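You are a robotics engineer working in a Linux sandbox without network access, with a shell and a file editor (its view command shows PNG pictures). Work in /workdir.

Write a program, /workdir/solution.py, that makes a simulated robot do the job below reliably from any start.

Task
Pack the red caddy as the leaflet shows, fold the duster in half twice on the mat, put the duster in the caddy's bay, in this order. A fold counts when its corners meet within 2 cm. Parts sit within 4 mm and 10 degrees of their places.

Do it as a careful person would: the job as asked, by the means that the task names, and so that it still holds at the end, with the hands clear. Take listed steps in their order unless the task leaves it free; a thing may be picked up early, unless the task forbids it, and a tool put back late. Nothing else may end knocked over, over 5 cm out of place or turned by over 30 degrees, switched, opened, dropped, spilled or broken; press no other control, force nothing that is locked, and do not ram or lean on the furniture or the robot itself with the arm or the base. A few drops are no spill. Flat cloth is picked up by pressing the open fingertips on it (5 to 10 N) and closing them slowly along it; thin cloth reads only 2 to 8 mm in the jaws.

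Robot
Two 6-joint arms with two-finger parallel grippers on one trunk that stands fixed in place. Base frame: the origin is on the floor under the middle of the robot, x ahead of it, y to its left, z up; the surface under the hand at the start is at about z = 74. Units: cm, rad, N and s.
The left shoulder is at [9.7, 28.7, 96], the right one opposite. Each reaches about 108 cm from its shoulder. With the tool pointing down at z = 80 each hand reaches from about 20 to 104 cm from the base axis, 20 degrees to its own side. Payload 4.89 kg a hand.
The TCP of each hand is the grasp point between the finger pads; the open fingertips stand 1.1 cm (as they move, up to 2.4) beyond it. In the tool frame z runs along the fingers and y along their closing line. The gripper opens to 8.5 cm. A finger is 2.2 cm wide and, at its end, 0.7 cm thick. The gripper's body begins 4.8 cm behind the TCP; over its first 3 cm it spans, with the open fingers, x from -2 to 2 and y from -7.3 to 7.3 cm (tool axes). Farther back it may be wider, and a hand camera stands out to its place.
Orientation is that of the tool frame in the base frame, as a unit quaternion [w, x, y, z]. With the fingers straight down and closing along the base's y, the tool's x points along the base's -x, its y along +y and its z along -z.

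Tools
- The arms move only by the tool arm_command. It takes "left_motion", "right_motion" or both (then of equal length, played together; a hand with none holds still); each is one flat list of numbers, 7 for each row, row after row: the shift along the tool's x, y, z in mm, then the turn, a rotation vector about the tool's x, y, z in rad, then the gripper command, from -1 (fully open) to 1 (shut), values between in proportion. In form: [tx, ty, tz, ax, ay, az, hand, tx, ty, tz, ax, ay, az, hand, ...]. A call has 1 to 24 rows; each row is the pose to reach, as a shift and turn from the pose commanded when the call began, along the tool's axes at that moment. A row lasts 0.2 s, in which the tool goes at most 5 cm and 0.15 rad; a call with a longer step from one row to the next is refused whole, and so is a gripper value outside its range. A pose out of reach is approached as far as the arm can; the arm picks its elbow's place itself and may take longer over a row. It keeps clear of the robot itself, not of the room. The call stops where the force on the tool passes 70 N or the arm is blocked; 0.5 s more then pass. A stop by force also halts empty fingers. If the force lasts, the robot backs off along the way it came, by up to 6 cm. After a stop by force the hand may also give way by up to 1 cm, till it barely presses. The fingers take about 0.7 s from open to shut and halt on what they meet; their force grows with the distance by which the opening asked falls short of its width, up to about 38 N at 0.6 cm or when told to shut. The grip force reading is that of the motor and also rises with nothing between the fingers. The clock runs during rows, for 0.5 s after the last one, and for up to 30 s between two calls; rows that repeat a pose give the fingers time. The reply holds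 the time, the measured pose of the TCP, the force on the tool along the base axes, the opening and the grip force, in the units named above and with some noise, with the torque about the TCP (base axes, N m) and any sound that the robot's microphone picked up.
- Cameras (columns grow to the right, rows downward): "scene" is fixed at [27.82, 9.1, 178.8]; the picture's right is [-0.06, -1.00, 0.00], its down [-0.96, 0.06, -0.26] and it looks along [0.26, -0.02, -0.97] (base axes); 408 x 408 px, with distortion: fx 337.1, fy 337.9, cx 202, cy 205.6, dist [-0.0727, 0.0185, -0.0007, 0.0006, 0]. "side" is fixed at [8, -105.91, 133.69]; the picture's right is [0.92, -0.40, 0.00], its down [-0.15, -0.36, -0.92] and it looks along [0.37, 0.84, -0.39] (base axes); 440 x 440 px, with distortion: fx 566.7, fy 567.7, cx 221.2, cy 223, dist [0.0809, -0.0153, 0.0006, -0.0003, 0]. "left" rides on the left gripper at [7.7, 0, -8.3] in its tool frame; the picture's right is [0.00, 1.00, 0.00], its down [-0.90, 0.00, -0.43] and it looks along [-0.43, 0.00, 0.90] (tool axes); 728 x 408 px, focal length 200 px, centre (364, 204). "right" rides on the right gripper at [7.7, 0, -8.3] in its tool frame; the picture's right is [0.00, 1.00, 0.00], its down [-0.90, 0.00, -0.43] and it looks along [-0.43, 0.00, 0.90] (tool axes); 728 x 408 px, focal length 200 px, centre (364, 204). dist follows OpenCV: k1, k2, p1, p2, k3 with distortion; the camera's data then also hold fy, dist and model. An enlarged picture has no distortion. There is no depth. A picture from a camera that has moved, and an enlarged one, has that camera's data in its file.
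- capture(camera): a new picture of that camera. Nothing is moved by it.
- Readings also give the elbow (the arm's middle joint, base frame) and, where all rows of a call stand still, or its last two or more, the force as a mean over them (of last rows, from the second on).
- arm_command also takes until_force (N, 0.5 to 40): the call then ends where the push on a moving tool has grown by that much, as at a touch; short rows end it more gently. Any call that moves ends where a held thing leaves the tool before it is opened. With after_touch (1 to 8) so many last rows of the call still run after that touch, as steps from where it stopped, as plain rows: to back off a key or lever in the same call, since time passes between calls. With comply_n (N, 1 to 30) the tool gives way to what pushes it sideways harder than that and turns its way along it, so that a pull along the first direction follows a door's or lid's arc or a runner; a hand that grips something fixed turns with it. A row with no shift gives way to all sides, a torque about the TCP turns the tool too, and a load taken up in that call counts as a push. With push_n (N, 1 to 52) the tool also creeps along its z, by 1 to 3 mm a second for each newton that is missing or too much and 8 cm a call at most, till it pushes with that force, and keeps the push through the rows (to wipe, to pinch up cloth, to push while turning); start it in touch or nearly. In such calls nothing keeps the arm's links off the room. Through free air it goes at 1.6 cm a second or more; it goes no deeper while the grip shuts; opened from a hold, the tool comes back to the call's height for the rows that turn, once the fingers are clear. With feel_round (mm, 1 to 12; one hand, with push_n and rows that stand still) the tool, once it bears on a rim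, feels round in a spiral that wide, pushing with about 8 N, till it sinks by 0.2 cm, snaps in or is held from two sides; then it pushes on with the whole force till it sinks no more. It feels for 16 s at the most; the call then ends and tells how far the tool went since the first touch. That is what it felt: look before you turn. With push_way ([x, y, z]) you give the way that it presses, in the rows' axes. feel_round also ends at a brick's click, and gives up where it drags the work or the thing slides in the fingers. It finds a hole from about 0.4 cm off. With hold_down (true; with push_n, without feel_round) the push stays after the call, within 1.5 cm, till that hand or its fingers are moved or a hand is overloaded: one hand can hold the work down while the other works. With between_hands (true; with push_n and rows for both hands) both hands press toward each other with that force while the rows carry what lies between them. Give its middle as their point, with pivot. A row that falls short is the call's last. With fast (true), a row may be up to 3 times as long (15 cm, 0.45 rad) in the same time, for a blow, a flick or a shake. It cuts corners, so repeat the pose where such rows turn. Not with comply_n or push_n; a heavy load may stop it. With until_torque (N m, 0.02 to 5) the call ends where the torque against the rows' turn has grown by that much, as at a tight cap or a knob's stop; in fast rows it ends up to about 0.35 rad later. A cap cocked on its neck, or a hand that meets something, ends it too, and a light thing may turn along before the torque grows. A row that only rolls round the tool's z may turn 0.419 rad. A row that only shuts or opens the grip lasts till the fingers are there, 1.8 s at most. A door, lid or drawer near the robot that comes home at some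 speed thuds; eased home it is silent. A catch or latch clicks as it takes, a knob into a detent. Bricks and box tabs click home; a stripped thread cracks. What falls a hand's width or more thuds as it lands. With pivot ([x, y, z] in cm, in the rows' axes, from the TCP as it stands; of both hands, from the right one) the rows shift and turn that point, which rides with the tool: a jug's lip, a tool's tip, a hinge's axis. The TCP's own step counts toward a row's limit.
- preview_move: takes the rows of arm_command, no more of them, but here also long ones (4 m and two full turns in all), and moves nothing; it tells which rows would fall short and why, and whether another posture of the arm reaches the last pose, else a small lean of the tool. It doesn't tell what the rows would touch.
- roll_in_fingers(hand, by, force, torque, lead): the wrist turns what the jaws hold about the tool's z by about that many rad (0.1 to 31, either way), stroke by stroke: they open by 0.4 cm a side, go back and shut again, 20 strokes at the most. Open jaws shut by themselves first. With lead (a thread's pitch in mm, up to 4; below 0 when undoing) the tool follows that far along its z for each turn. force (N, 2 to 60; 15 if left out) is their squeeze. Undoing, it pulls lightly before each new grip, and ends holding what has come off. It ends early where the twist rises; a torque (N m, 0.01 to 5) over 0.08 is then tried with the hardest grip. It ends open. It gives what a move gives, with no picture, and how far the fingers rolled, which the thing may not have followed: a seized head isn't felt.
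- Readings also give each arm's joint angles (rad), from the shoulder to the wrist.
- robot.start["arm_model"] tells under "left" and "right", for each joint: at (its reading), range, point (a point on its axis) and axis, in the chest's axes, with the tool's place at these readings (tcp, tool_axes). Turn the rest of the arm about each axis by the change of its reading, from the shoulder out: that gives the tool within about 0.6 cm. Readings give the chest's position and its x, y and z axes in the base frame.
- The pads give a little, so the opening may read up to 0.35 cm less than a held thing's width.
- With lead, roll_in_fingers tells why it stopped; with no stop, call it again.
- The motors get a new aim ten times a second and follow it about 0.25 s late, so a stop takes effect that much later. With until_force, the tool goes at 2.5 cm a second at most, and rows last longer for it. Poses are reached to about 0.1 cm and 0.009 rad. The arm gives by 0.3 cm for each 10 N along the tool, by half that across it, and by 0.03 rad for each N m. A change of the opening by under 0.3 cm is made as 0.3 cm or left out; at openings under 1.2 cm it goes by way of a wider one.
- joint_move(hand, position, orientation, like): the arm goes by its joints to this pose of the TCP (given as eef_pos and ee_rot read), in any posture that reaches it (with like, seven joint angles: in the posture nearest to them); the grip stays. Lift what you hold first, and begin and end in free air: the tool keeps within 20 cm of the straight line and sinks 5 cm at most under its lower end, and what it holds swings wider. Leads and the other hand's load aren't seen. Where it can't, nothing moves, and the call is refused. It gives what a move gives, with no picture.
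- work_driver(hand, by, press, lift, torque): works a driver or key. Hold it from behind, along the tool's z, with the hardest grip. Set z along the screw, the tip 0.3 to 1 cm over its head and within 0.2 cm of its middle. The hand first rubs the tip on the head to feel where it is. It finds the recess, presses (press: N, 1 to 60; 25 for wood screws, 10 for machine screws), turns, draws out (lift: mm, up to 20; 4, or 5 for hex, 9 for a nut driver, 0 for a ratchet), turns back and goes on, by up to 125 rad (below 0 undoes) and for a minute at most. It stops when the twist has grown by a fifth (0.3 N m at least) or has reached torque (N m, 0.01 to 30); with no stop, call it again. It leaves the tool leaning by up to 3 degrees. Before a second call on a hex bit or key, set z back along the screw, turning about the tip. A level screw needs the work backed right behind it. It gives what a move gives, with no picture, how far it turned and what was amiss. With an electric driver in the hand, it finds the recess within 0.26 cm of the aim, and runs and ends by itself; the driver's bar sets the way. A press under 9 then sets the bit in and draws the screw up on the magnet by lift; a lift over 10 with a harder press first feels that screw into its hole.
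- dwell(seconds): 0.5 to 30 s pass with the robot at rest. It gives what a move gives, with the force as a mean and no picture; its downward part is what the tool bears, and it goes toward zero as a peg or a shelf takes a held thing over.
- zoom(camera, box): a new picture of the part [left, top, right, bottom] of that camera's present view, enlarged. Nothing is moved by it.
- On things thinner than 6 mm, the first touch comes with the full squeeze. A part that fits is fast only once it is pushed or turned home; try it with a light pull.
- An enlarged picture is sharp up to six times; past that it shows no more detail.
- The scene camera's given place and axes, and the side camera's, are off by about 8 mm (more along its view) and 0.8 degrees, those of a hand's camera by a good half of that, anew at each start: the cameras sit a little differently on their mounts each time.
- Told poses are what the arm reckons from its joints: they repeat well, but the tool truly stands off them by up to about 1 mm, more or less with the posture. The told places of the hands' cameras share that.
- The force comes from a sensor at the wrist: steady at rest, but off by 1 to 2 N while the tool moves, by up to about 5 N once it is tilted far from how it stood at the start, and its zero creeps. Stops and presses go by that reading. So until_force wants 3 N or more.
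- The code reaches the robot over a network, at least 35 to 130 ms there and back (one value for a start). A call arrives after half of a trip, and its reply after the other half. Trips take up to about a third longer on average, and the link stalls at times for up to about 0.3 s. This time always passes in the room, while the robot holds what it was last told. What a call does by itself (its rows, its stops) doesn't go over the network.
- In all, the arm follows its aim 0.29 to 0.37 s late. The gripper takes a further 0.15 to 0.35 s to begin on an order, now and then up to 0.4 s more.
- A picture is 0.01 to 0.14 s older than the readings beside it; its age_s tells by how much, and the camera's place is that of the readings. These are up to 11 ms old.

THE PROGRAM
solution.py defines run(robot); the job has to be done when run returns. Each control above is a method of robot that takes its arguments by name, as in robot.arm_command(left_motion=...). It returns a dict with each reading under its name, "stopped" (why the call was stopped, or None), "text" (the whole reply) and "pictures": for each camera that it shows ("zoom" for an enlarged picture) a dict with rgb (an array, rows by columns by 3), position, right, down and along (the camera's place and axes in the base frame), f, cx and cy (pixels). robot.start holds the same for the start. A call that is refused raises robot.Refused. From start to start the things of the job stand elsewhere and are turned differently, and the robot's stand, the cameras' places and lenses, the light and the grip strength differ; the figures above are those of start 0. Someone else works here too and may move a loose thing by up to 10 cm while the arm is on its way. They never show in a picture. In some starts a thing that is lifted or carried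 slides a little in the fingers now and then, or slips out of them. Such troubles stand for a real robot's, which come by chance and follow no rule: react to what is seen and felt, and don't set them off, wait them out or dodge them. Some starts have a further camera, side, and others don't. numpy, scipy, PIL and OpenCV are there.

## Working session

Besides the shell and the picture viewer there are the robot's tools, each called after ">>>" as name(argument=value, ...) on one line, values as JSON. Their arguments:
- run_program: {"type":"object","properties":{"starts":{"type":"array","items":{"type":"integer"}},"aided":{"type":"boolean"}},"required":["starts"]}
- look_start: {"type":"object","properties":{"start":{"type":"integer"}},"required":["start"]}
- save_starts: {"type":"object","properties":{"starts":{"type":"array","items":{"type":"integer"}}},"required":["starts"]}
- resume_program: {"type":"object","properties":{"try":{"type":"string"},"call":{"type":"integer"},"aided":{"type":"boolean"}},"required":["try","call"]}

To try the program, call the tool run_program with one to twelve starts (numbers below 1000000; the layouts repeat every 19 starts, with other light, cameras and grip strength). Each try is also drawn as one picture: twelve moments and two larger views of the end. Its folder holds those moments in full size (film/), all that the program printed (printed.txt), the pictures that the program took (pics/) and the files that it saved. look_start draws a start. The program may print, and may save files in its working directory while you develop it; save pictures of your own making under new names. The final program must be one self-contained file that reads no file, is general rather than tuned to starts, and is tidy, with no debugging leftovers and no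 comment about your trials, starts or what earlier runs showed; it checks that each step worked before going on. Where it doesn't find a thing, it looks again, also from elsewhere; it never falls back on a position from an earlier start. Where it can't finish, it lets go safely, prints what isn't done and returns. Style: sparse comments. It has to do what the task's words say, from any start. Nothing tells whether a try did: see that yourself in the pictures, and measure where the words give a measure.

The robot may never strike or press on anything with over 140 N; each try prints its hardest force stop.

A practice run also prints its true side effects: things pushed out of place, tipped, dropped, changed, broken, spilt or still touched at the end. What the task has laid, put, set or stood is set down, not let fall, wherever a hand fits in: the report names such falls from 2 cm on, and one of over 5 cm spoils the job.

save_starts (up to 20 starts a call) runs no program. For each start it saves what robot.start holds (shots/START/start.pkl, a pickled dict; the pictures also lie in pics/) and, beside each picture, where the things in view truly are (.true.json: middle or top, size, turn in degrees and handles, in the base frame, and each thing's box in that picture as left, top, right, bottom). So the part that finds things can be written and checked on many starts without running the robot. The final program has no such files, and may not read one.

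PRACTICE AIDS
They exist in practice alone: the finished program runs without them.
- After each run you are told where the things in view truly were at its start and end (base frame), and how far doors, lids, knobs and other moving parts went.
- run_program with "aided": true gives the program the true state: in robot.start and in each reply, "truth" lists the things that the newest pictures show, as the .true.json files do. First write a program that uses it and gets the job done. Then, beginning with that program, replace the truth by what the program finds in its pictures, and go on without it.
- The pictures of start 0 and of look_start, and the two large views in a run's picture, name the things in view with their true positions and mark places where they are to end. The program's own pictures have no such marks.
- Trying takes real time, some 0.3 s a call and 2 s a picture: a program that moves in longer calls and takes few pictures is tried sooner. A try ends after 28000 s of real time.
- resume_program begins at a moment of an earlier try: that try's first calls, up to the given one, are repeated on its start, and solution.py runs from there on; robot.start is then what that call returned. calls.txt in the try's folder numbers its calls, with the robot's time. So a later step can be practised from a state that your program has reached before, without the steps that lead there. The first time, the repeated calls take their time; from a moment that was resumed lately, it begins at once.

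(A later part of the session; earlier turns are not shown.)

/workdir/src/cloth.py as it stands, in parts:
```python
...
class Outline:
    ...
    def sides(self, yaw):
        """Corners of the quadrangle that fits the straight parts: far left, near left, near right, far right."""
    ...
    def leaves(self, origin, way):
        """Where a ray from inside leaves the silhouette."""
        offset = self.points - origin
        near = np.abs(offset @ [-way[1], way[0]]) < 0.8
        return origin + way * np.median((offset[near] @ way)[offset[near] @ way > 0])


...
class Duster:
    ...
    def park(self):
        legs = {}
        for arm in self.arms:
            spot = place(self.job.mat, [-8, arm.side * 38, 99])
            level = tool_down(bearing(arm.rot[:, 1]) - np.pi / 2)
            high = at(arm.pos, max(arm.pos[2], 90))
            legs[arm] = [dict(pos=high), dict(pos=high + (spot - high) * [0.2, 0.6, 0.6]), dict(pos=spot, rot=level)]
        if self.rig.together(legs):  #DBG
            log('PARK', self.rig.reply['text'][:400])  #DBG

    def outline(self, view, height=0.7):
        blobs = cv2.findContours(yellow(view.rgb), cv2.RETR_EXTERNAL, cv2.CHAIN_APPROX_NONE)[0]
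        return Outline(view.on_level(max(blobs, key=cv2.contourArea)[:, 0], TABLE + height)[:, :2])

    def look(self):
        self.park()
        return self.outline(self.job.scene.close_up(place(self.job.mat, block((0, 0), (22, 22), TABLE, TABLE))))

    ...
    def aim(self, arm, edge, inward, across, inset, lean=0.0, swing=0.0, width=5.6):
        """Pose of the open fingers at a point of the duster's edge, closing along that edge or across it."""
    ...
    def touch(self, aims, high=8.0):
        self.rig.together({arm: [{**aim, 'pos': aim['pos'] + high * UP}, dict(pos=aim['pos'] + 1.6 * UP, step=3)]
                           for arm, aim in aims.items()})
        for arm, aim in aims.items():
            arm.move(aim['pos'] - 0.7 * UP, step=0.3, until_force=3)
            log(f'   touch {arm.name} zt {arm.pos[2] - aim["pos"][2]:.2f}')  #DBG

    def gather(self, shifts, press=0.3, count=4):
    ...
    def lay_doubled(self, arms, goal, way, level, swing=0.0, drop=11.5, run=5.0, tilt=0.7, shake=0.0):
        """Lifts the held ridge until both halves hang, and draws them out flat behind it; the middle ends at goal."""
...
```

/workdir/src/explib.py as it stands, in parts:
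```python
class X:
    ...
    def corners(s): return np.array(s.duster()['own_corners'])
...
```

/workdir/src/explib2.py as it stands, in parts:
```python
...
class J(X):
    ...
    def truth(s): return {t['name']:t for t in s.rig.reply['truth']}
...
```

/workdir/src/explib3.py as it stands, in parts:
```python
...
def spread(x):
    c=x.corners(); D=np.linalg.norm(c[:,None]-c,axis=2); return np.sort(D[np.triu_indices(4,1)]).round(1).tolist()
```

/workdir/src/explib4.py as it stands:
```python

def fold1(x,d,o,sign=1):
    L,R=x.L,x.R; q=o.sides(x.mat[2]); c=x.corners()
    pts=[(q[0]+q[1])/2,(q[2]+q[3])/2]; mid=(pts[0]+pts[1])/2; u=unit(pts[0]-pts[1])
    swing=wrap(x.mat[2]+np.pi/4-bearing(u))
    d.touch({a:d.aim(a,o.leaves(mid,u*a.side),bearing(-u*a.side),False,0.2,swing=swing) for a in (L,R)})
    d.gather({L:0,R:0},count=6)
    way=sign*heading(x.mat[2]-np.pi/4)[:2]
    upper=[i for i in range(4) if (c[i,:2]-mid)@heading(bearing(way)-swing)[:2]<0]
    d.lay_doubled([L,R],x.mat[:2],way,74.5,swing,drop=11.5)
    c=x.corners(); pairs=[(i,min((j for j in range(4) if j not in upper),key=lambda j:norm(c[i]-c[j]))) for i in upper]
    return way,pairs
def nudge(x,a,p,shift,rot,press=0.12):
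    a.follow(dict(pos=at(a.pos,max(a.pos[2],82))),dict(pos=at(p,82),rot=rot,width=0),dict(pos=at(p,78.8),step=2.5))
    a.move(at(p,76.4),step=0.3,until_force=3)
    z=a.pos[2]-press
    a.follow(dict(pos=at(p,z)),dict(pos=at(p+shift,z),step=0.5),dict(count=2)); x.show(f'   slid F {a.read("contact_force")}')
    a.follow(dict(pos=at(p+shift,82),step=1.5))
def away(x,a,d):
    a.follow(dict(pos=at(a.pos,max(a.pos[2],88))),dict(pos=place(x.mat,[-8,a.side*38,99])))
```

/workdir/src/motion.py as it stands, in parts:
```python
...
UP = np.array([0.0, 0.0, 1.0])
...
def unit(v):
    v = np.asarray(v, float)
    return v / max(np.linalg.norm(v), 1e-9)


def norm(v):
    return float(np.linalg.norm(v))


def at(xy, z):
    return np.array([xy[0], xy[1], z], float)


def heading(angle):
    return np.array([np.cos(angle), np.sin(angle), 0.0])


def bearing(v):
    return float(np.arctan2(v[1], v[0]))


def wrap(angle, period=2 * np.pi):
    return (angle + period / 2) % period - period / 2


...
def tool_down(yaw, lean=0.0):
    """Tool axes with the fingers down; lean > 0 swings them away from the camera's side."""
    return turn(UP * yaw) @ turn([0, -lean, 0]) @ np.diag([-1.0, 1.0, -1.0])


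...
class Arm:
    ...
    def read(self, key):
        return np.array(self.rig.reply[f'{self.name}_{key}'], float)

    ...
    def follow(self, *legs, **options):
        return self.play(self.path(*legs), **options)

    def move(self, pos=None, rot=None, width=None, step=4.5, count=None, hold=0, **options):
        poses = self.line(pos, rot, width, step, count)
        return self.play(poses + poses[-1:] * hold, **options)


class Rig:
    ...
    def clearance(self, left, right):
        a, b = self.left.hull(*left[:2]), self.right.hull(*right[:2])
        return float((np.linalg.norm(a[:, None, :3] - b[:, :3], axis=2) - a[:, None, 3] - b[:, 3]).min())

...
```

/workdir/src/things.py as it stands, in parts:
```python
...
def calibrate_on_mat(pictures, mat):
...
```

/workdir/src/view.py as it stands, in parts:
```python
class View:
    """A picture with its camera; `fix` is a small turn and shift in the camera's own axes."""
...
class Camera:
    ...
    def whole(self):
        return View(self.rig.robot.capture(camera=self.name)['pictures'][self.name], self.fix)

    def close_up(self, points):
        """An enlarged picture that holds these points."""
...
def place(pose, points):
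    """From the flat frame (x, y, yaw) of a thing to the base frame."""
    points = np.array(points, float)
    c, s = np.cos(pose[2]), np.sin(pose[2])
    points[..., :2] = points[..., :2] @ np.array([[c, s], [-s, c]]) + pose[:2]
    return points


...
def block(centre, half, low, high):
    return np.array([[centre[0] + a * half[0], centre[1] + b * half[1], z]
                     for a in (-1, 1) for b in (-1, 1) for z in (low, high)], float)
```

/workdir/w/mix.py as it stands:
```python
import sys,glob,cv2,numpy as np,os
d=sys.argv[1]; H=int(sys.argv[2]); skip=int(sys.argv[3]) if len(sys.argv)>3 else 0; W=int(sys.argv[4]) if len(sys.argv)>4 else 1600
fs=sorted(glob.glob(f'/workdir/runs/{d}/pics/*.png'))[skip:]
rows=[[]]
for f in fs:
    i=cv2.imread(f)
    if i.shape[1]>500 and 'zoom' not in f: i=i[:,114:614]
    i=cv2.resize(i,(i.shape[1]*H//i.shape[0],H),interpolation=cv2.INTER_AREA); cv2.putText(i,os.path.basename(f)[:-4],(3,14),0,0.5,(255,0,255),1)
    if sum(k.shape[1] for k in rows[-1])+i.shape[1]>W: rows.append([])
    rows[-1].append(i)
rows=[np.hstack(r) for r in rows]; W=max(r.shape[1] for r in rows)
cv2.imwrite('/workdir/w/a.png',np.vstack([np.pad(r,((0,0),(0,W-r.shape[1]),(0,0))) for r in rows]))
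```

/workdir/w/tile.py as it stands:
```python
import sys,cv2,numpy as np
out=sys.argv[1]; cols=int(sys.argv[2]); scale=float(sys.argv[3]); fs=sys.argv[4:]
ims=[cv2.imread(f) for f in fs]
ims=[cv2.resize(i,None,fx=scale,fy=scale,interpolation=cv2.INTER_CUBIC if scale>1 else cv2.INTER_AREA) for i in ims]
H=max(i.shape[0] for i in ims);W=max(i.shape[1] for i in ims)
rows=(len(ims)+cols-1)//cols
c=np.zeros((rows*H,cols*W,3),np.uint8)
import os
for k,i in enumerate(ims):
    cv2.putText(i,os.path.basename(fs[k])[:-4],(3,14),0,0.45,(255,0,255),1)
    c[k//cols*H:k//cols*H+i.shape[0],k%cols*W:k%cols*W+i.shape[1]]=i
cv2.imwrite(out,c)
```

```bash
cd /workdir && for s in 0 1 2 11 14; do echo == $s; cat runs/016_start$s/printed.txt | cut -c1-160 | head -12; grep -A9 '^fold1' runs/016_start$s/log.txt | cut -c1-170; done
```

```text
== 0
[356, '02', 335, '23', 714] lay 0 X
fold1 424 [3.0, 3.1]
P1 0.96
fold2 216 [1.7, 2.1, 2.6, 2.9, 3.1, 3.7]
pat [1.7, 1.9, 2.3, 3.0, 3.0, 3.9]
carry 0.85
bay [1.4, 2.5, 2.6, 2.9, 3.4, 4.1]
fold1 t 226.1 [[61.2, 21.6, 75.9], [42.3, 2.7, 76.1], [39.6, 4.2, 75.7], [58.8, 22.9, 74.6]] 0.56
quad [[69.4, 13.1], [59.1, 24.3], [39.0, 4.3], [49.8, -6.4]]
   touch left zt 0.16
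   gather [('left', 0.96, np.float64(5.8))] 233.3
   touch right zt 0.12
   gather [('right', 0.7, np.float64(6.6))] 242.6
   lifted t 247.4 [[69.8, 12.6, 79.6], [64.8, 11.0, 79.7], [65.4, 14.3, 79.2], [68.1, 15.1, 79.9]] 0.09
   laid [0.93, 0.3] t 251.9 [[62.2, 12.9, 76.4], [62.3, 11.9, 74.6], [63.0, 14.7, 74.6], [61.6, 15.4, 74.6]] 0.28
fold2 t 258.0 [[62.0, 13.0, 76.4], [62.3, 11.9, 74.6], [62.9, 14.7, 74.6], [61.4, 15.5, 74.7]] 0.29
pat t 265.0 [[62.1, 13.1, 76.0], [62.3, 11.9, 74.6], [62.9, 14.8, 74.6], [61.4, 15.7, 74.6]] 0.29
== 1
[318, '02', 341, '12', 600, '01', 661, '12', 565, 's', 571, 's', 329, 's', 329] lay 1 X
== 2
[326, '02', 328, '01', 342, '12', 338, '02', 339, '12', 354, '01', 716] lay 2 X
fold1 349 [1.3, 2.2]
P1 0.35
P2 0.53
fold2 215 [2.1, 3.5, 9.8, 9.8, 10.1, 10.8]
pat [2.1, 3.5, 9.8, 9.8, 10.1, 10.8]
carry 0.35
bay [3.6, 4.7, 8.8, 8.9, 8.9, 10.5]
fold1 t 403.3 [[56.0, 11.2, 74.6], [55.4, 10.7, 75.7], [36.2, -7.9, 75.6], [38.3, -7.4, 75.5]] 0.46
quad [[64.6, 2.9], [55.7, 11.8], [36.0, -7.5], [44.6, -16.8]]
   touch left zt 0.23
   gather [('left', 0.35, np.float64(9.3))] 410.5
   touch left zt 0.23
   gather [('left', 0.53, np.float64(16.7))] 417.5
   touch right zt 0.15
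   gather [('right', 0.59, np.float64(7.6))] 427.2
   lifted t 432.3 [[63.8, -2.7, 75.7], [63.4, 4.6, 82.6], [60.8, 6.0, 80.8], [61.8, -3.1, 76.5]] 0.11
   laid [0.33, 0.33] t 436.8 [[60.8, -3.2, 74.6], [54.1, 5.2, 75.5], [56.1, 5.7, 74.9], [57.5, -4.0, 74.6]] 0.27
== 11
[317, '02', 357, '01', 670, '23', 741] lay 1 X
fold1 378 [2.0, 2.9]
P1 0.21
P2 0.91
fold2 224 [2.0, 3.0, 4.8, 6.5, 7.4, 9.3]
pat [2.0, 3.0, 4.8, 6.5, 7.4, 9.3]
carry 1.04
bay [3.8, 6.0, 8.2, 8.5, 9.8, 11.5]
fold1 t 308.9 [[61.9, 22.5, 74.6], [45.3, 0.8, 75.8], [47.0, -0.2, 75.8], [64.3, 21.0, 75.2]] 0.5
quad [[73.2, 13.0], [62.2, 23.7], [45.2, 1.1], [54.6, -6.7]]
   touch left zt 0.51
   gather [('left', 0.21, np.float64(2.6))] 318.3
   touch left zt 0.17
   gather [('left', 0.91, np.float64(42.3))] 325.6
   touch right zt 0.14
   gather [('right', 0.44, np.float64(8.5))] 334.1
   lifted t 339.2 [[71.3, 15.1, 81.0], [70.1, 13.5, 79.3], [67.5, 9.0, 77.2], [73.9, 6.5, 76.3]] 0.12
   laid [0.73, 0.36] t 343.7 [[64.7, 15.4, 74.9], [66.6, 13.9, 74.6], [67.4, 9.2, 74.6], [69.1, 7.1, 75.3]] 0.29
== 14
[285, '02', 303, '02', 319, '23', 658, '03', 672, '23', 698, '01', 705] lay 2 X
fold1 356 [0.4, 0.9]
P1 0.32
P2 0.36
P3 0.32
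fold2 214 [1.2, 4.0, 7.8, 8.5, 10.9, 11.8]
pat [1.0, 4.0, 7.6, 8.3, 10.7, 11.5]
carry 0.41
bay [2.4, 3.6, 4.9, 5.6, 5.6, 7.2]
fold1 t 457.7 [[50.6, 0.4, 74.6], [69.0, 19.4, 75.0], [69.4, 19.5, 75.0], [51.3, 0.9, 74.6]] 0.47
quad [[79.0, 10.5], [68.8, 20.4], [49.9, 0.1], [61.1, -7.3]]
   touch left zt 0.21
   gather [('left', 0.32, np.float64(4.8))] 467.4
   touch left zt 0.17
   gather [('left', 0.36, np.float64(12.0))] 474.4
   touch left zt 0.26
hem moved 0.2272917257192256
   touch left zt 0.19
   gather [('left', 0.32, np.float64(4.1))] 498.2
```

```bash
cd /workdir && ls runs/018_start7/pics runs/016_start14/pics | head -60; python w/tile.py w/a.png 3 1.3 runs/018_start7/pics/0{0,}*_zoom.png 2>/dev/null; ls runs/018_start7/pics/*zoom.png
```

```text
runs/016_start14/pics:
000_left.json
000_left.png
000_right.json
000_right.png
000_scene.json
000_scene.png
000_side.json
000_side.png
031_zoom.json
031_zoom.png
043_zoom.json
043_zoom.png
075_zoom.json
075_zoom.png
094_zoom.json
094_zoom.png
114_zoom.json
114_zoom.png
137_zoom.json
137_zoom.png
161_zoom.json
161_zoom.png
179_zoom.json
179_zoom.png
190_zoom.json
190_zoom.png
194_zoom.json
194_zoom.png
199_zoom.json
199_zoom.png
205_zoom.json
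205_zoom.png
207_zoom.json
207_zoom.png
211_zoom.json
211_zoom.png
220_zoom.json
220_zoom.png
233_zoom.json
233_zoom.png

runs/018_start7/pics:
085_zoom.json
085_zoom.png
086_scene.json
086_scene.png
087_left.json
087_left.png
088_right.json
088_right.png
089_zoom.json
089_zoom.png
100_zoom.json
100_zoom.png
115_zoom.json
115_zoom.png
119_right.json
119_right.png
122_right.json
runs/018_start7/pics/085_zoom.png
runs/018_start7/pics/089_zoom.png
runs/018_start7/pics/100_zoom.png
runs/018_start7/pics/115_zoom.png
runs/018_start7/pics/130_zoom.png
runs/018_start7/pics/141_zoom.png
```

View /workdir/w/a.png

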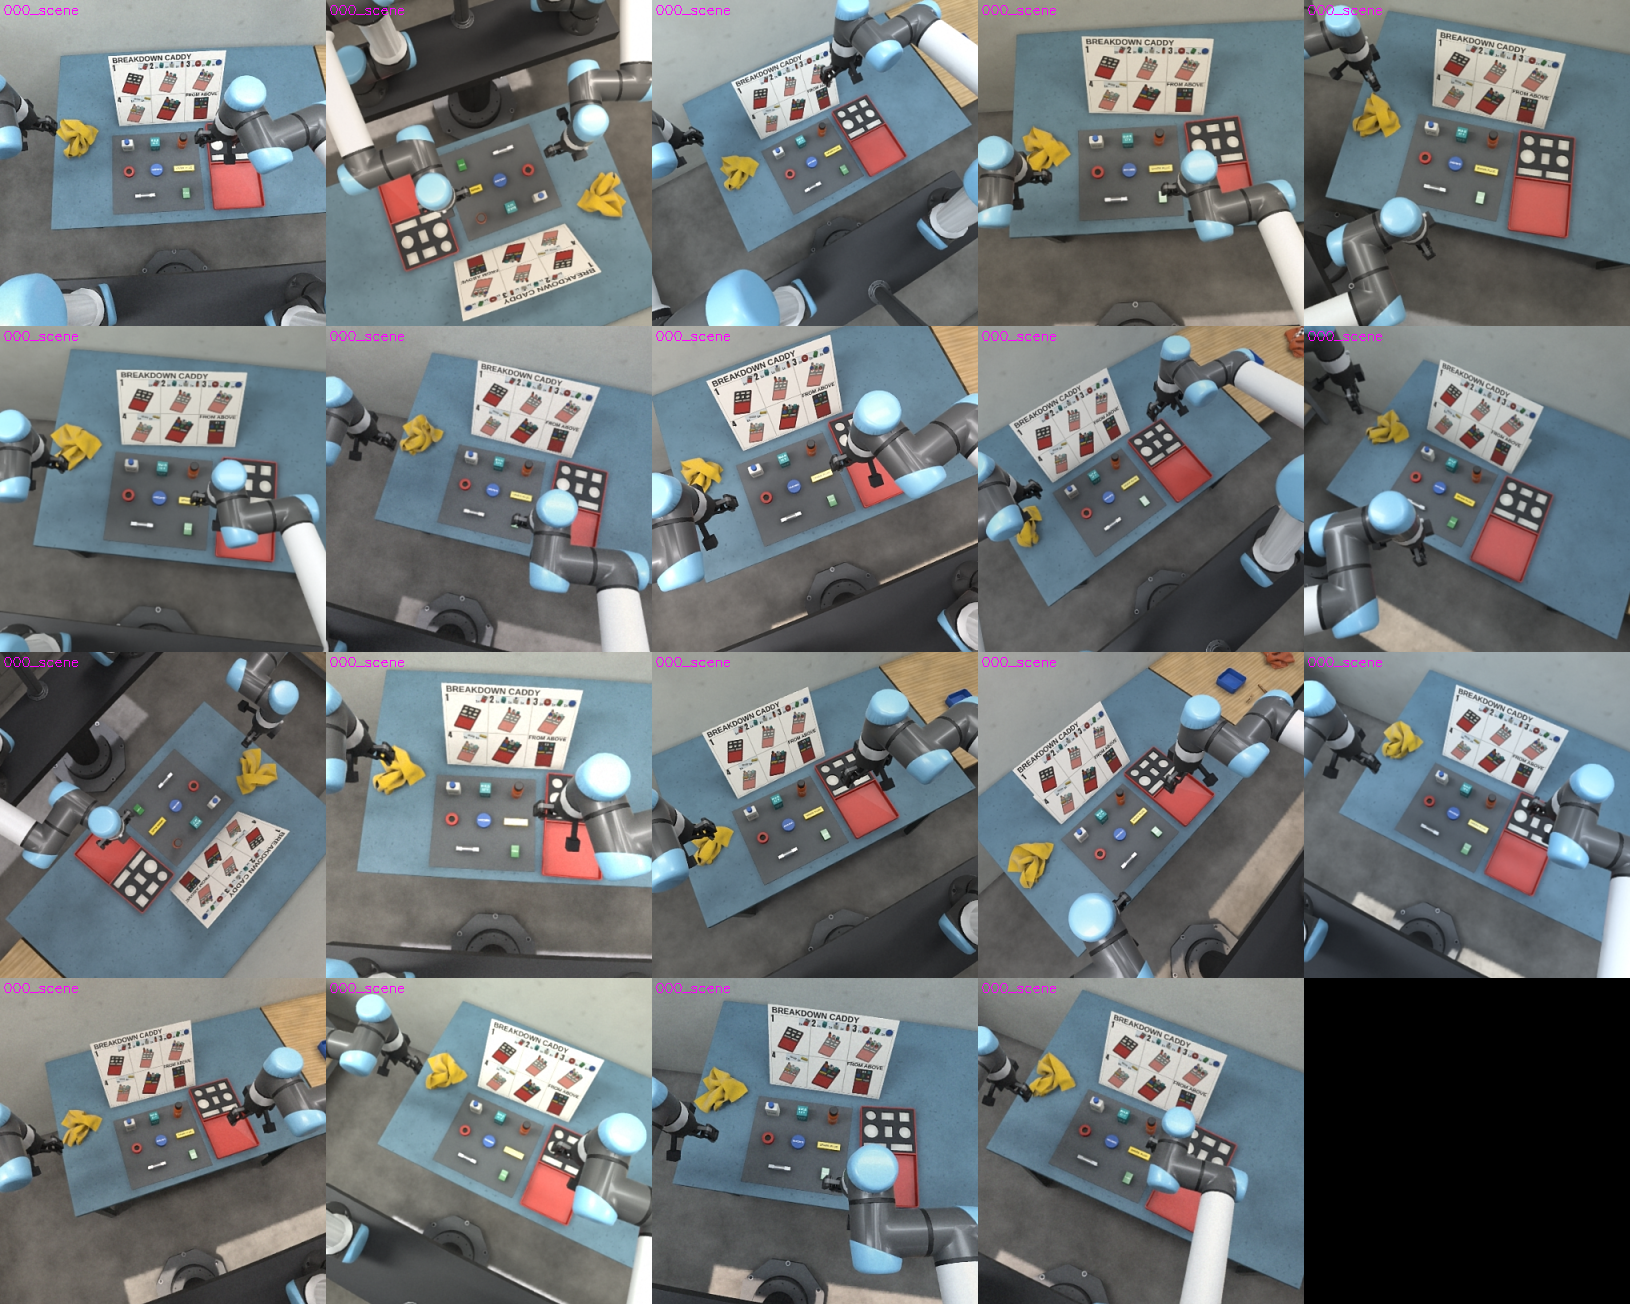

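```bash
cd /workdir && python w/tile.py w/a.png 3 1.2 runs/018_start7/pics/{089,100,115}_zoom.png
```

```text
(no output)
```

View /workdir/w/a.png

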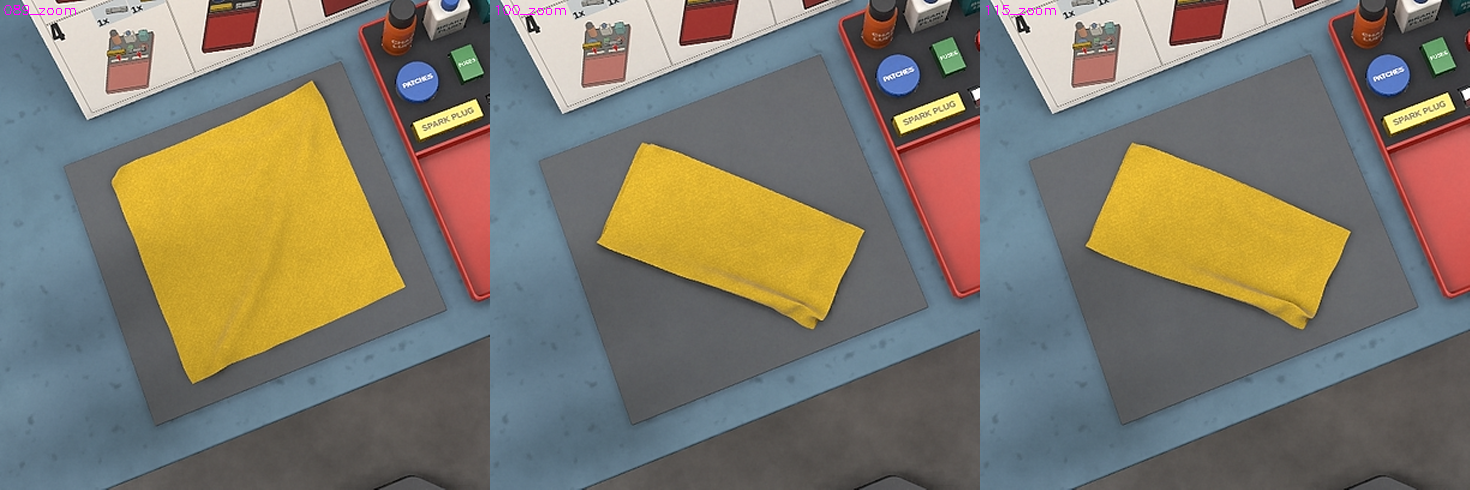

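```bash
cd /workdir && cat > src/exp12.py <<'EOF'

def fold2(x,d,o,w,draw=1.3,back=True,cams=None,lean=0.35,sway=-1,shift=0.0,inset=0.3,width=5.6):
    L,R=x.L,x.R
    q=o.sides(bearing(w)); mid=q.mean(0); w=unit(q[0]+q[3]-q[1]-q[2]); side=unit(q[0]+q[1]-q[2]-q[3])
    H,C=(R,L) if w@heading(x.mat[2]+np.pi/2)[:2]>0 else (L,R)
    swing=wrap(x.mat[2]+C.side*np.pi/2-bearing(w)); way=sway*heading(x.mat[2])[:2]
    mid=mid+shift*heading(bearing(way)-swing)[:2]
    hem,crease=o.leaves(mid,-w),o.leaves(mid,w); print('width',round(norm(hem-crease),2),'len',round(norm(q[0]+q[1]-q[2]-q[3])/2,2))
    d.touch({C:d.aim(C,hem+9.5*w,bearing(-w),False,0.0,0.45,swing)})
    p0=C.pos-0.12*UP
    C.follow(dict(pos=p0),dict(pos=p0+at(draw*w,0),step=0.5)); x.show('drawn')
    d.touch({H:d.aim(H,hem,bearing(w),False,inset,lean,swing,width)})
    if cams: cams[H].close_up(block(hem,(5,5),74.5,76))
    d.gather({H:0},count=6); x.show(f'hem {H.opening}')
    if cams: cams[H].close_up(block(hem,(5,5),74.5,76))
    if back: C.follow(dict(pos=p0,step=0.5))
    C.move(C.pos+3*UP,step=1.5); x.show('back')
    d.touch({C:d.aim(C,crease,bearing(-w),False,0.3,lean,swing,width)},3); d.gather({C:0},count=6); x.show(f'crease {C.opening}')
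    d.lay_doubled([L,R],x.mat[:2],way,74.5,swing)
    return way

def transfer(x,d,o,way):
    R=x.R
    q=o.sides(bearing(way)); mid=q.mean(0); w=unit(q[0]+q[3]-q[1]-q[2]); crease=o.leaves(mid,w)
    t=x.truth()["caddy's bay"]; yaw=np.radians(t['yaw']+90)
    yaw+=np.pi*(w@heading(yaw)[:2]<0); swing=wrap(yaw-bearing(w))
    d.touch({R:d.aim(R,crease,bearing(-w),True,2.3,0.06,swing,6.0)}); d.gather({R:at(-w*2.6,0)},count=7); x.show(f'carry {R.opening}')
    d.lay_doubled([R],np.array(t['top'][:2]),heading(yaw)[:2],74.3,swing,drop=9.3,run=1.5,tilt=0.5)
    R.follow(dict(pos=at(R.pos,92)),dict(pos=place(x.mat,[-14,-55,99]),rot=tool_down(0))); x.show('bay')
    x.scene.close_up(block(t['top'],(14,14),74,76))

def run(robot):
    x=J(robot); d=Duster(x); L,R=x.L,x.R
    cams={a:Camera(x.rig,a.name,a) for a in (L,R)}
    v=x.scene.close_up(place(x.mat,block((0,0),(22,22),74,76))); x.scene.fix=calibrate_on_mat([v.picture],x.mat); o=d.outline(View(v.picture,x.scene.fix))
    def show(t): print(t,x.corners().tolist(),spread(x))
    x.show=show
    way=fold2(x,d,o,-heading(x.mat[2]-np.pi/4)[:2],cams=cams)
    o=d.look(); show(f'fold2 {o.area:.0f}')
    transfer(x,d,o,way)
EOF
sed -i "s/self.rig.reply\['text'\]\[:400\]/self.rig.reply['stopped'], self.rig.reply['text'][-500:]/" src/cloth.py
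cat > w/exp.sh <<'EOF'
cd /workdir; cat src/motion.py src/view.py src/things.py src/explib.py src/cloth.py src/explib2.py src/explib3.py src/explib4.py "$@" > solution.py; python -c "import solution"
EOF
sh w/exp.sh src/exp12.py
```

```text
(no output)
```

>>> resume_program(try="018_start7", call=87, aided=true)

```text
start 7: the program ran to its end; ended at 331 s after 31 calls; force stops 0; side effects: none; picture: runs/019_start7/film.png
truly, at the start (base frame, cm): breakdown caddy middle [61.5, -28.5, 75.3], turned -90.0 degrees; chain lube can middle [71.0, -8.5, 79.4], turned -90.0 degrees; brake fluid bottle middle [71.0, 13.5, 78.4], turned -90.0 degrees; bulb carton middle [71.0, 2.5, 77.3], turned -90.0 degrees; patch tin middle [60.5, 2.5, 75.7], turned -90.0 degrees; fuse carton middle [50.5, -8.5, 75.6], turned -90.0 degrees; tape roll middle [60.5, 13.5, 75.4], turned -90.0 degrees; spark plug carton middle [60.5, -8.5, 75.6], turned -90.0 degrees; box spanner middle [50.5, 7.5, 75.5], turned -90.0 degrees; duster middle [77.4, 34.6, 76.0], its own corners [[70.3, 40.4, 75.8], [75.2, 34.4, 74.3], [72.9, 29.0, 74.1], [83.1, 41.6, 74.1]], 24% lying open; mat top [60.5, 2.5, 74.5], turned -90.0 degrees; caddy's bay top [52.9, -28.5, 74.3], turned -90.0 degrees; rubber mat middle [60.5, 2.5, 74.2], turned -90.0 degrees
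truly, at the end (base frame, cm): breakdown caddy middle [61.5, -28.5, 75.3], turned -90.0 degrees; chain lube can middle [76.0, -22.3, 80.3], turned -90.0 degrees; brake fluid bottle middle [76.1, -28.5, 79.3], turned -90.0 degrees; bulb carton middle [76.2, -34.7, 78.2], turned -90.0 degrees; patch tin middle [70.0, -22.3, 76.6], turned -91.0 degrees; fuse carton middle [70.0, -28.7, 76.5], turned -90.0 degrees; tape roll middle [70.1, -34.8, 76.3], turned -90.0 degrees; spark plug carton middle [64.4, -23.9, 76.5], turned -90.0 degrees; box spanner middle [64.5, -33.4, 76.9], turned -90.0 degrees; duster middle [52.5, -28.6, 75.6], its own corners [[60.3, -34.4, 76.1], [56.5, -35.8, 75.8], [55.0, -35.8, 74.5], [58.7, -32.4, 74.5]], 26% lying open; mat top [60.5, 2.5, 74.5], turned -90.0 degrees; caddy's bay top [52.9, -28.5, 74.3], turned -90.0 degrees
width 13.53 len 27.94
drawn [[73.8, 8.2, 74.6], [73.0, 8.0, 74.8], [55.1, -11.0, 75.2], [55.1, -11.1, 74.9]] [0.3, 0.8, 26.1, 26.2, 26.8, 26.9]
hem 0.21 [[73.7, 8.2, 74.6], [72.7, 7.2, 74.8], [56.3, -10.7, 75.1], [55.2, -11.0, 74.8]] [1.2, 1.4, 24.3, 25.2, 25.7, 26.7]
back [[73.7, 8.2, 74.6], [72.7, 6.9, 74.7], [56.6, -11.0, 75.1], [55.2, -11.1, 74.7]] [1.5, 1.6, 24.1, 25.1, 25.7, 26.7]
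crease 0.29 [[72.6, 9.8, 74.6], [71.5, 8.3, 74.8], [55.4, -9.6, 75.1], [54.3, -10.1, 74.9]] [1.2, 1.9, 24.1, 25.2, 25.9, 27.0]
   lifted [[75.2, 0.9, 75.9], [74.7, -1.9, 79.4], [70.0, -1.8, 78.8], [71.6, 1.5, 75.6]] [3.7, 4.5, 4.7, 4.9, 6.0, 6.5]
   laid [0.29, 0.21] [[70.7, 1.4, 75.2], [67.6, -1.4, 74.6], [67.0, -2.3, 74.6], [70.6, 2.4, 74.6]] [1.1, 1.2, 4.2, 4.8, 5.3, 5.9]
fold2 211 [[70.7, 1.4, 75.3], [67.6, -1.4, 74.6], [67.1, -2.3, 74.6], [70.6, 2.4, 74.6]] [1.0, 1.2, 4.2, 4.8, 5.2, 5.9]
carry 0.47 [[70.3, 0.9, 75.5], [67.1, -1.5, 74.7], [66.9, -2.4, 74.6], [70.6, 2.3, 74.6]] [0.9, 1.7, 4.1, 4.8, 5.2, 6.0]
   lifted [[62.5, -34.2, 77.8], [62.0, -35.7, 81.6], [58.3, -35.8, 80.5], [59.2, -32.2, 77.1]] [3.9, 3.9, 4.1, 5.0, 5.2, 6.4]
   laid [0.44] [[60.2, -34.2, 76.3], [56.4, -35.7, 76.0], [55.0, -35.8, 74.5], [58.7, -32.4, 74.5]] [2.1, 3.0, 4.1, 4.3, 5.0, 5.7]
bay [[60.3, -34.4, 76.1], [56.5, -35.8, 75.8], [55.0, -35.8, 74.5], [58.7, -32.4, 74.5]] [2.0, 3.0, 4.1, 4.3, 5.0, 5.7]
```

```bash
cd /workdir && cat runs/019_start7/log.txt | cut -c1-200; python w/mix.py 019_start7 300 4
```

```text
   touch left zt 0.19
   touch right zt 0.08
   gather [('right', 0.21, np.float64(7.5))] 281.7
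   touch left zt 0.20
   gather [('left', 0.29, np.float64(7.6))] 291.9
   touch right zt 0.23
   gather [('right', 0.47, np.float64(9.3))] 314.8
```

View /workdir/w/a.png

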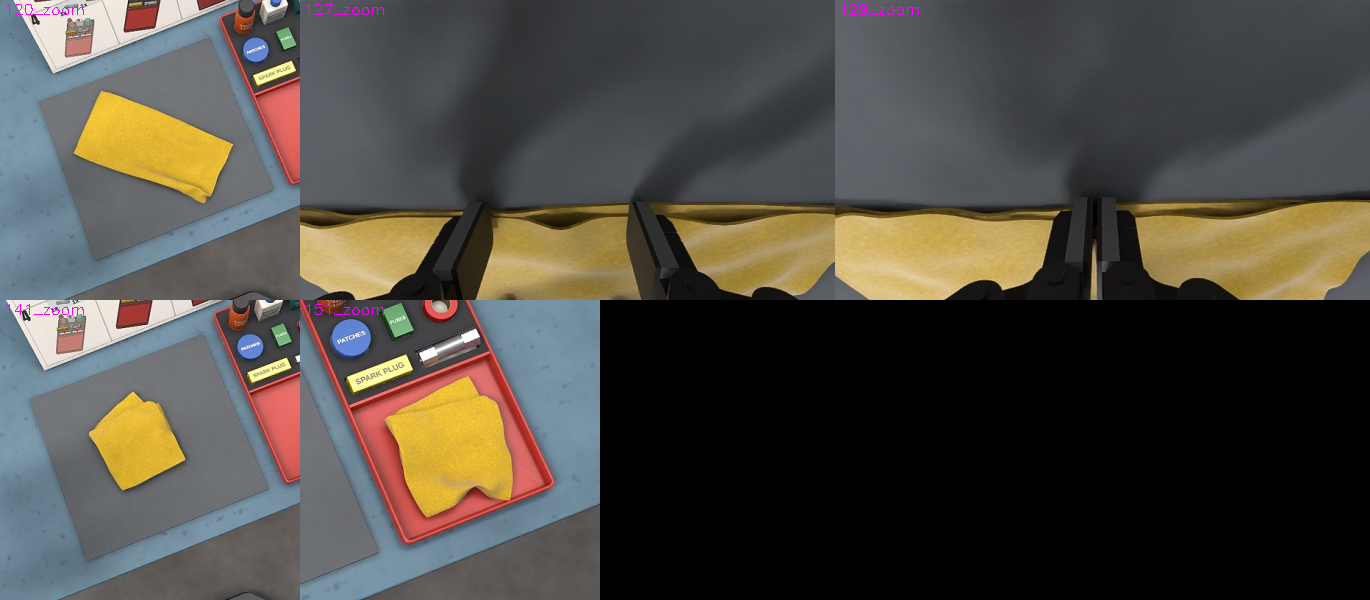

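```bash
cd /workdir && python - <<'EOF'
s=open('src/exp12.py').read()
s=s.replace("""    d.touch({C:d.aim(C,hem+9.5*w,bearing(-w),False,0.0,0.45,swing)})
    p0=C.pos-0.12*UP
    C.follow(dict(pos=p0),dict(pos=p0+at(draw*w,0),step=0.5)); x.show('drawn')
""","")
s=s.replace("""    if back: C.follow(dict(pos=p0,step=0.5))
    C.move(C.pos+3*UP,step=1.5); x.show('back')
""","").replace("swing,width)},3)","swing,width)})")
s=s.replace("    if cams: cams[H].close_up(block(hem,(5,5),74.5,76))\n    d.touch({C","    if cams: cams[H].whole()\n    d.touch({C")
open('src/exp12.py','w').write(s)
EOF
sh w/exp.sh src/exp12.py
```

```text
(no output)
```

>>> resume_program(try="018_start7", call=74, aided=true)

```text
start 7: the program ran to its end; ended at 313 s after 26 calls; force stops 0; side effects: none; picture: runs/020_start7/film.png
truly, at the start (base frame, cm): breakdown caddy middle [61.5, -28.5, 75.3], turned -90.0 degrees; chain lube can middle [71.0, -8.5, 79.4], turned -90.0 degrees; brake fluid bottle middle [71.0, 13.5, 78.4], turned -90.0 degrees; bulb carton middle [71.0, 2.5, 77.3], turned -90.0 degrees; patch tin middle [60.5, 2.5, 75.7], turned -90.0 degrees; fuse carton middle [50.5, -8.5, 75.6], turned -90.0 degrees; tape roll middle [60.5, 13.5, 75.4], turned -90.0 degrees; spark plug carton middle [60.5, -8.5, 75.6], turned -90.0 degrees; box spanner middle [50.5, 7.5, 75.5], turned -90.0 degrees; duster middle [77.4, 34.6, 76.0], its own corners [[70.3, 40.4, 75.8], [75.2, 34.4, 74.3], [72.9, 29.0, 74.1], [83.1, 41.6, 74.1]], 24% lying open; mat top [60.5, 2.5, 74.5], turned -90.0 degrees; caddy's bay top [52.9, -28.5, 74.3], turned -90.0 degrees; rubber mat middle [60.5, 2.5, 74.2], turned -90.0 degrees
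truly, at the end (base frame, cm): breakdown caddy middle [61.5, -28.5, 75.3], turned -90.0 degrees; chain lube can middle [76.0, -22.3, 80.3], turned -90.0 degrees; brake fluid bottle middle [76.1, -28.5, 79.3], turned -90.0 degrees; bulb carton middle [76.2, -34.7, 78.2], turned -90.0 degrees; patch tin middle [70.0, -22.3, 76.6], turned -91.0 degrees; fuse carton middle [70.0, -28.7, 76.5], turned -90.0 degrees; tape roll middle [70.1, -34.8, 76.3], turned -90.0 degrees; spark plug carton middle [64.4, -23.9, 76.5], turned -90.0 degrees; box spanner middle [64.5, -33.4, 76.9], turned -90.0 degrees; duster middle [55.6, -25.1, 76.5], its own corners [[68.2, -18.8, 76.7], [57.4, -34.7, 74.6], [55.7, -36.2, 74.5], [57.3, -16.1, 74.5]], 36% lying open; mat top [60.5, 2.5, 74.5], turned -90.0 degrees; caddy's bay top [52.9, -28.5, 74.3], turned -90.0 degrees
width 13.31 len 28.22
hem 0.21 [[74.4, 8.2, 74.6], [73.1, 4.3, 74.6], [58.5, -11.6, 74.7], [54.8, -11.3, 74.9]] [3.7, 4.1, 21.6, 24.0, 25.4, 27.6]
crease 0.23 [[74.2, 8.3, 74.6], [73.0, 4.4, 74.6], [58.2, -11.4, 74.6], [54.6, -11.1, 74.9]] [3.6, 4.1, 21.6, 24.1, 25.4, 27.6]
   lifted [[69.7, 2.8, 74.6], [75.9, -4.4, 81.4], [68.4, -5.2, 80.3], [68.3, 6.0, 74.6]] [3.5, 7.6, 9.9, 11.7, 12.6, 14.6]
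   laid [0.16, 0.21] [[71.8, 2.0, 74.6], [67.1, -3.9, 74.6], [66.9, -5.1, 74.6], [68.1, 6.0, 74.7]] [1.2, 5.4, 7.5, 8.6, 10.0, 11.2]
fold2 232 [[71.8, 2.0, 74.6], [67.1, -3.9, 74.6], [66.8, -5.1, 74.6], [68.1, 6.0, 74.7]] [1.2, 5.4, 7.5, 8.7, 10.0, 11.2]
carry 0.31 [[71.8, 2.1, 74.6], [67.1, -3.9, 74.6], [66.8, -5.1, 74.6], [68.1, 6.0, 74.7]] [1.2, 5.4, 7.6, 8.8, 10.0, 11.2]
   lifted [[68.0, -14.4, 74.6], [61.5, -34.4, 80.9], [58.7, -36.3, 82.1], [57.4, -15.7, 74.6]] [3.6, 10.7, 20.2, 22.0, 22.0, 24.9]
   laid [0.31] [[68.1, -18.9, 76.7], [57.2, -34.6, 74.9], [55.7, -36.2, 74.5], [57.3, -16.0, 74.6]] [2.2, 11.4, 18.6, 19.2, 20.3, 21.4]
bay [[68.2, -18.8, 76.7], [57.4, -34.7, 74.6], [55.7, -36.2, 74.5], [57.3, -16.1, 74.5]] [2.3, 11.4, 18.6, 19.3, 20.2, 21.5]
```

```bash
cd /workdir && cat runs/020_start7/log.txt | cut -c1-200; python w/mix.py 020_start7 300 4
```

```text
   touch right zt 0.26
   gather [('right', 0.21, np.float64(3.7))] 239.5
   touch left zt 1.08
   gather [('left', 0.23, np.float64(4.0))] 273.7
   touch right zt 0.24
   gather [('right', 0.31, np.float64(4.4))] 296.3
```

View /workdir/w/a.png

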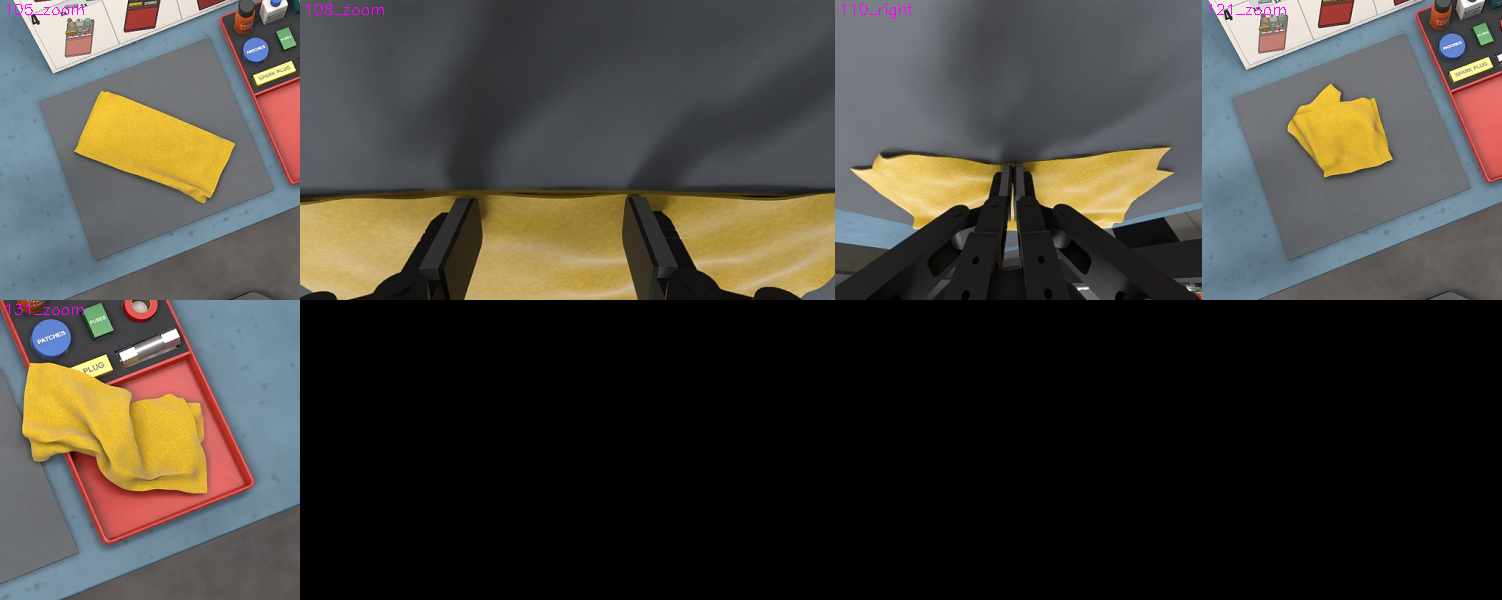

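```bash
cd /workdir && sed -n 75,90p runs/020_start7/calls.txt; python - <<'EOF'
s=open('src/exp12.py').read()
a=s.index("    d.touch({H:"); b=s.index("    d.lay_doubled([L,R]")
s=s[:a]+"""    d.touch({C:d.aim(C,crease,bearing(-w),False,0.3,lean,swing,width),H:d.aim(H,hem,bearing(w),False,-1.0,0.0,swing,width)})
    x.show(f'touched {x.rig.clearance((L.pos,L.rot),(R.pos,R.rot)):.1f}')
    cams[H].close_up(block(hem,(5,5),74.5,76))
    p0=H.pos-0.1*UP
    H.follow(dict(pos=p0),dict(pos=p0+at(1.7*w,0),step=0.5)); x.show(f'pushed {H.read("contact_force")}')
    cams[H].close_up(block(hem,(5,5),74.5,76))
    aim=d.aim(H,hem,bearing(w),False,0.7,lean,swing,width)
    H.move(aim['pos']+0.08*UP,aim['rot'],count=4); x.show(f'rocked {H.read("contact_force")}')
    cams[H].close_up(block(hem,(5,5),74.5,76))
    H.pos=H.pos+0*UP
    d.gather({H:0,C:0},press=0.25,count=6); x.show(f'gathered {H.opening} {C.opening}')
    cams[H].whole()
"""+s[b:]
open('src/exp12.py','w').write(s)
EOF
sh w/exp.sh src/exp12.py
```

```text
75 229.6 s capture
76 229.7 s capture
77 229.8 s capture
78 229.9 s zoom
79 234.2 s arm_command
80 236.1 s arm_command
81 236.2 s zoom
82 239.5 s arm_command
83 239.5 s capture
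84 245.0 s arm_command
85 246.4 s arm_command
86 273.7 s arm_command
87 278.6 s arm_command
88 283.1 s arm_command
89 285.6 s arm_command
90 288.8 s arm_command
```

>>> resume_program(try="018_start7", call=74, aided=true)

```text
start 7: the program ran to its end; ended at 291 s after 28 calls; force stops 0; side effects: none; picture: runs/021_start7/film.png
truly, at the start (base frame, cm): breakdown caddy middle [61.5, -28.5, 75.3], turned -90.0 degrees; chain lube can middle [71.0, -8.5, 79.4], turned -90.0 degrees; brake fluid bottle middle [71.0, 13.5, 78.4], turned -90.0 degrees; bulb carton middle [71.0, 2.5, 77.3], turned -90.0 degrees; patch tin middle [60.5, 2.5, 75.7], turned -90.0 degrees; fuse carton middle [50.5, -8.5, 75.6], turned -90.0 degrees; tape roll middle [60.5, 13.5, 75.4], turned -90.0 degrees; spark plug carton middle [60.5, -8.5, 75.6], turned -90.0 degrees; box spanner middle [50.5, 7.5, 75.5], turned -90.0 degrees; duster middle [77.4, 34.6, 76.0], its own corners [[70.3, 40.4, 75.8], [75.2, 34.4, 74.3], [72.9, 29.0, 74.1], [83.1, 41.6, 74.1]], 24% lying open; mat top [60.5, 2.5, 74.5], turned -90.0 degrees; caddy's bay top [52.9, -28.5, 74.3], turned -90.0 degrees; rubber mat middle [60.5, 2.5, 74.2], turned -90.0 degrees
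truly, at the end (base frame, cm): breakdown caddy middle [61.5, -28.5, 75.3], turned -90.0 degrees; chain lube can middle [76.0, -22.3, 80.3], turned -90.0 degrees; brake fluid bottle middle [76.1, -28.5, 79.3], turned -90.0 degrees; bulb carton middle [76.2, -34.7, 78.2], turned -90.0 degrees; patch tin middle [70.0, -22.3, 76.6], turned -91.0 degrees; fuse carton middle [70.0, -28.7, 76.5], turned -90.0 degrees; tape roll middle [70.1, -34.8, 76.3], turned -90.0 degrees; spark plug carton middle [64.4, -23.9, 76.5], turned -90.0 degrees; box spanner middle [64.5, -33.4, 76.9], turned -90.0 degrees; duster middle [52.8, -28.2, 75.7], its own corners [[60.0, -34.4, 74.6], [58.5, -33.6, 75.6], [55.3, -31.8, 74.6], [57.7, -32.6, 74.5]], 24% lying open; mat top [60.5, 2.5, 74.5], turned -90.0 degrees; caddy's bay top [52.9, -28.5, 74.3], turned -90.0 degrees
width 13.3 len 28.22
touched 7.0 [[74.4, 8.2, 74.6], [73.8, 7.3, 74.9], [54.9, -11.9, 74.9], [54.8, -11.3, 74.7]] [0.6, 1.1, 26.6, 26.9, 27.6, 28.0]
pushed [ 1.5 -0.7  2.4] [[74.4, 8.2, 74.6], [73.4, 7.3, 74.9], [55.1, -11.8, 74.8], [54.8, -11.3, 74.6]] [0.6, 1.4, 26.3, 26.5, 27.6, 27.8]
rocked [0.7 0.4 1.6] [[74.4, 8.2, 74.6], [73.4, 7.2, 74.9], [55.1, -11.8, 74.8], [54.8, -11.3, 74.6]] [0.6, 1.4, 26.2, 26.4, 27.6, 27.8]
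gathered 0.73 0.31 [[72.7, 5.9, 74.6], [71.2, 5.4, 74.8], [56.4, -9.8, 75.2], [56.9, -9.8, 75.0]] [0.5, 1.6, 20.9, 21.2, 22.3, 22.6]
   lifted [[73.2, -3.9, 79.2], [72.8, -2.4, 80.6], [69.7, -3.1, 79.8], [69.6, -2.9, 79.0]] [0.8, 2.1, 3.3, 3.6, 3.6, 3.7]
   laid [0.29, 0.39] [[67.3, -4.1, 74.8], [66.2, -2.8, 75.1], [66.6, -2.4, 74.6], [67.5, -2.3, 74.7]] [0.8, 0.9, 1.4, 1.7, 1.8, 1.8]
fold2 187 [[67.4, -4.1, 74.8], [66.2, -2.9, 75.1], [66.7, -2.4, 74.6], [67.5, -2.4, 74.7]] [0.8, 0.9, 1.4, 1.7, 1.7, 1.8]
carry 0.39 [[67.6, -4.2, 74.8], [66.1, -3.0, 75.1], [66.7, -2.4, 74.6], [67.7, -2.4, 74.6]] [1.0, 1.0, 1.8, 1.8, 1.9, 2.0]
   lifted [[61.2, -34.4, 77.8], [61.0, -33.0, 79.6], [58.0, -32.1, 78.7], [59.8, -33.0, 77.2]] [2.1, 2.3, 2.5, 2.7, 3.3, 4.0]
   laid [0.36] [[59.8, -34.3, 74.6], [58.3, -33.6, 75.6], [55.3, -31.8, 74.5], [57.7, -32.6, 74.5]] [1.6, 1.9, 2.5, 2.7, 3.7, 5.1]
bay [[60.0, -34.4, 74.6], [58.5, -33.6, 75.6], [55.3, -31.8, 74.6], [57.7, -32.6, 74.5]] [1.7, 2.0, 2.5, 2.9, 3.8, 5.4]
```

```bash
cd /workdir && cat runs/021_start7/log.txt | cut -c1-200; python w/mix.py 021_start7 280 5
```

```text
   touch left zt 0.22
   touch right zt 0.29
   gather [('right', 0.73, np.float64(6.5)), ('left', 0.31, np.float64(4.7))] 250.9
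   touch right zt 0.30
   gather [('right', 0.39, np.float64(7.8))] 274.8
```

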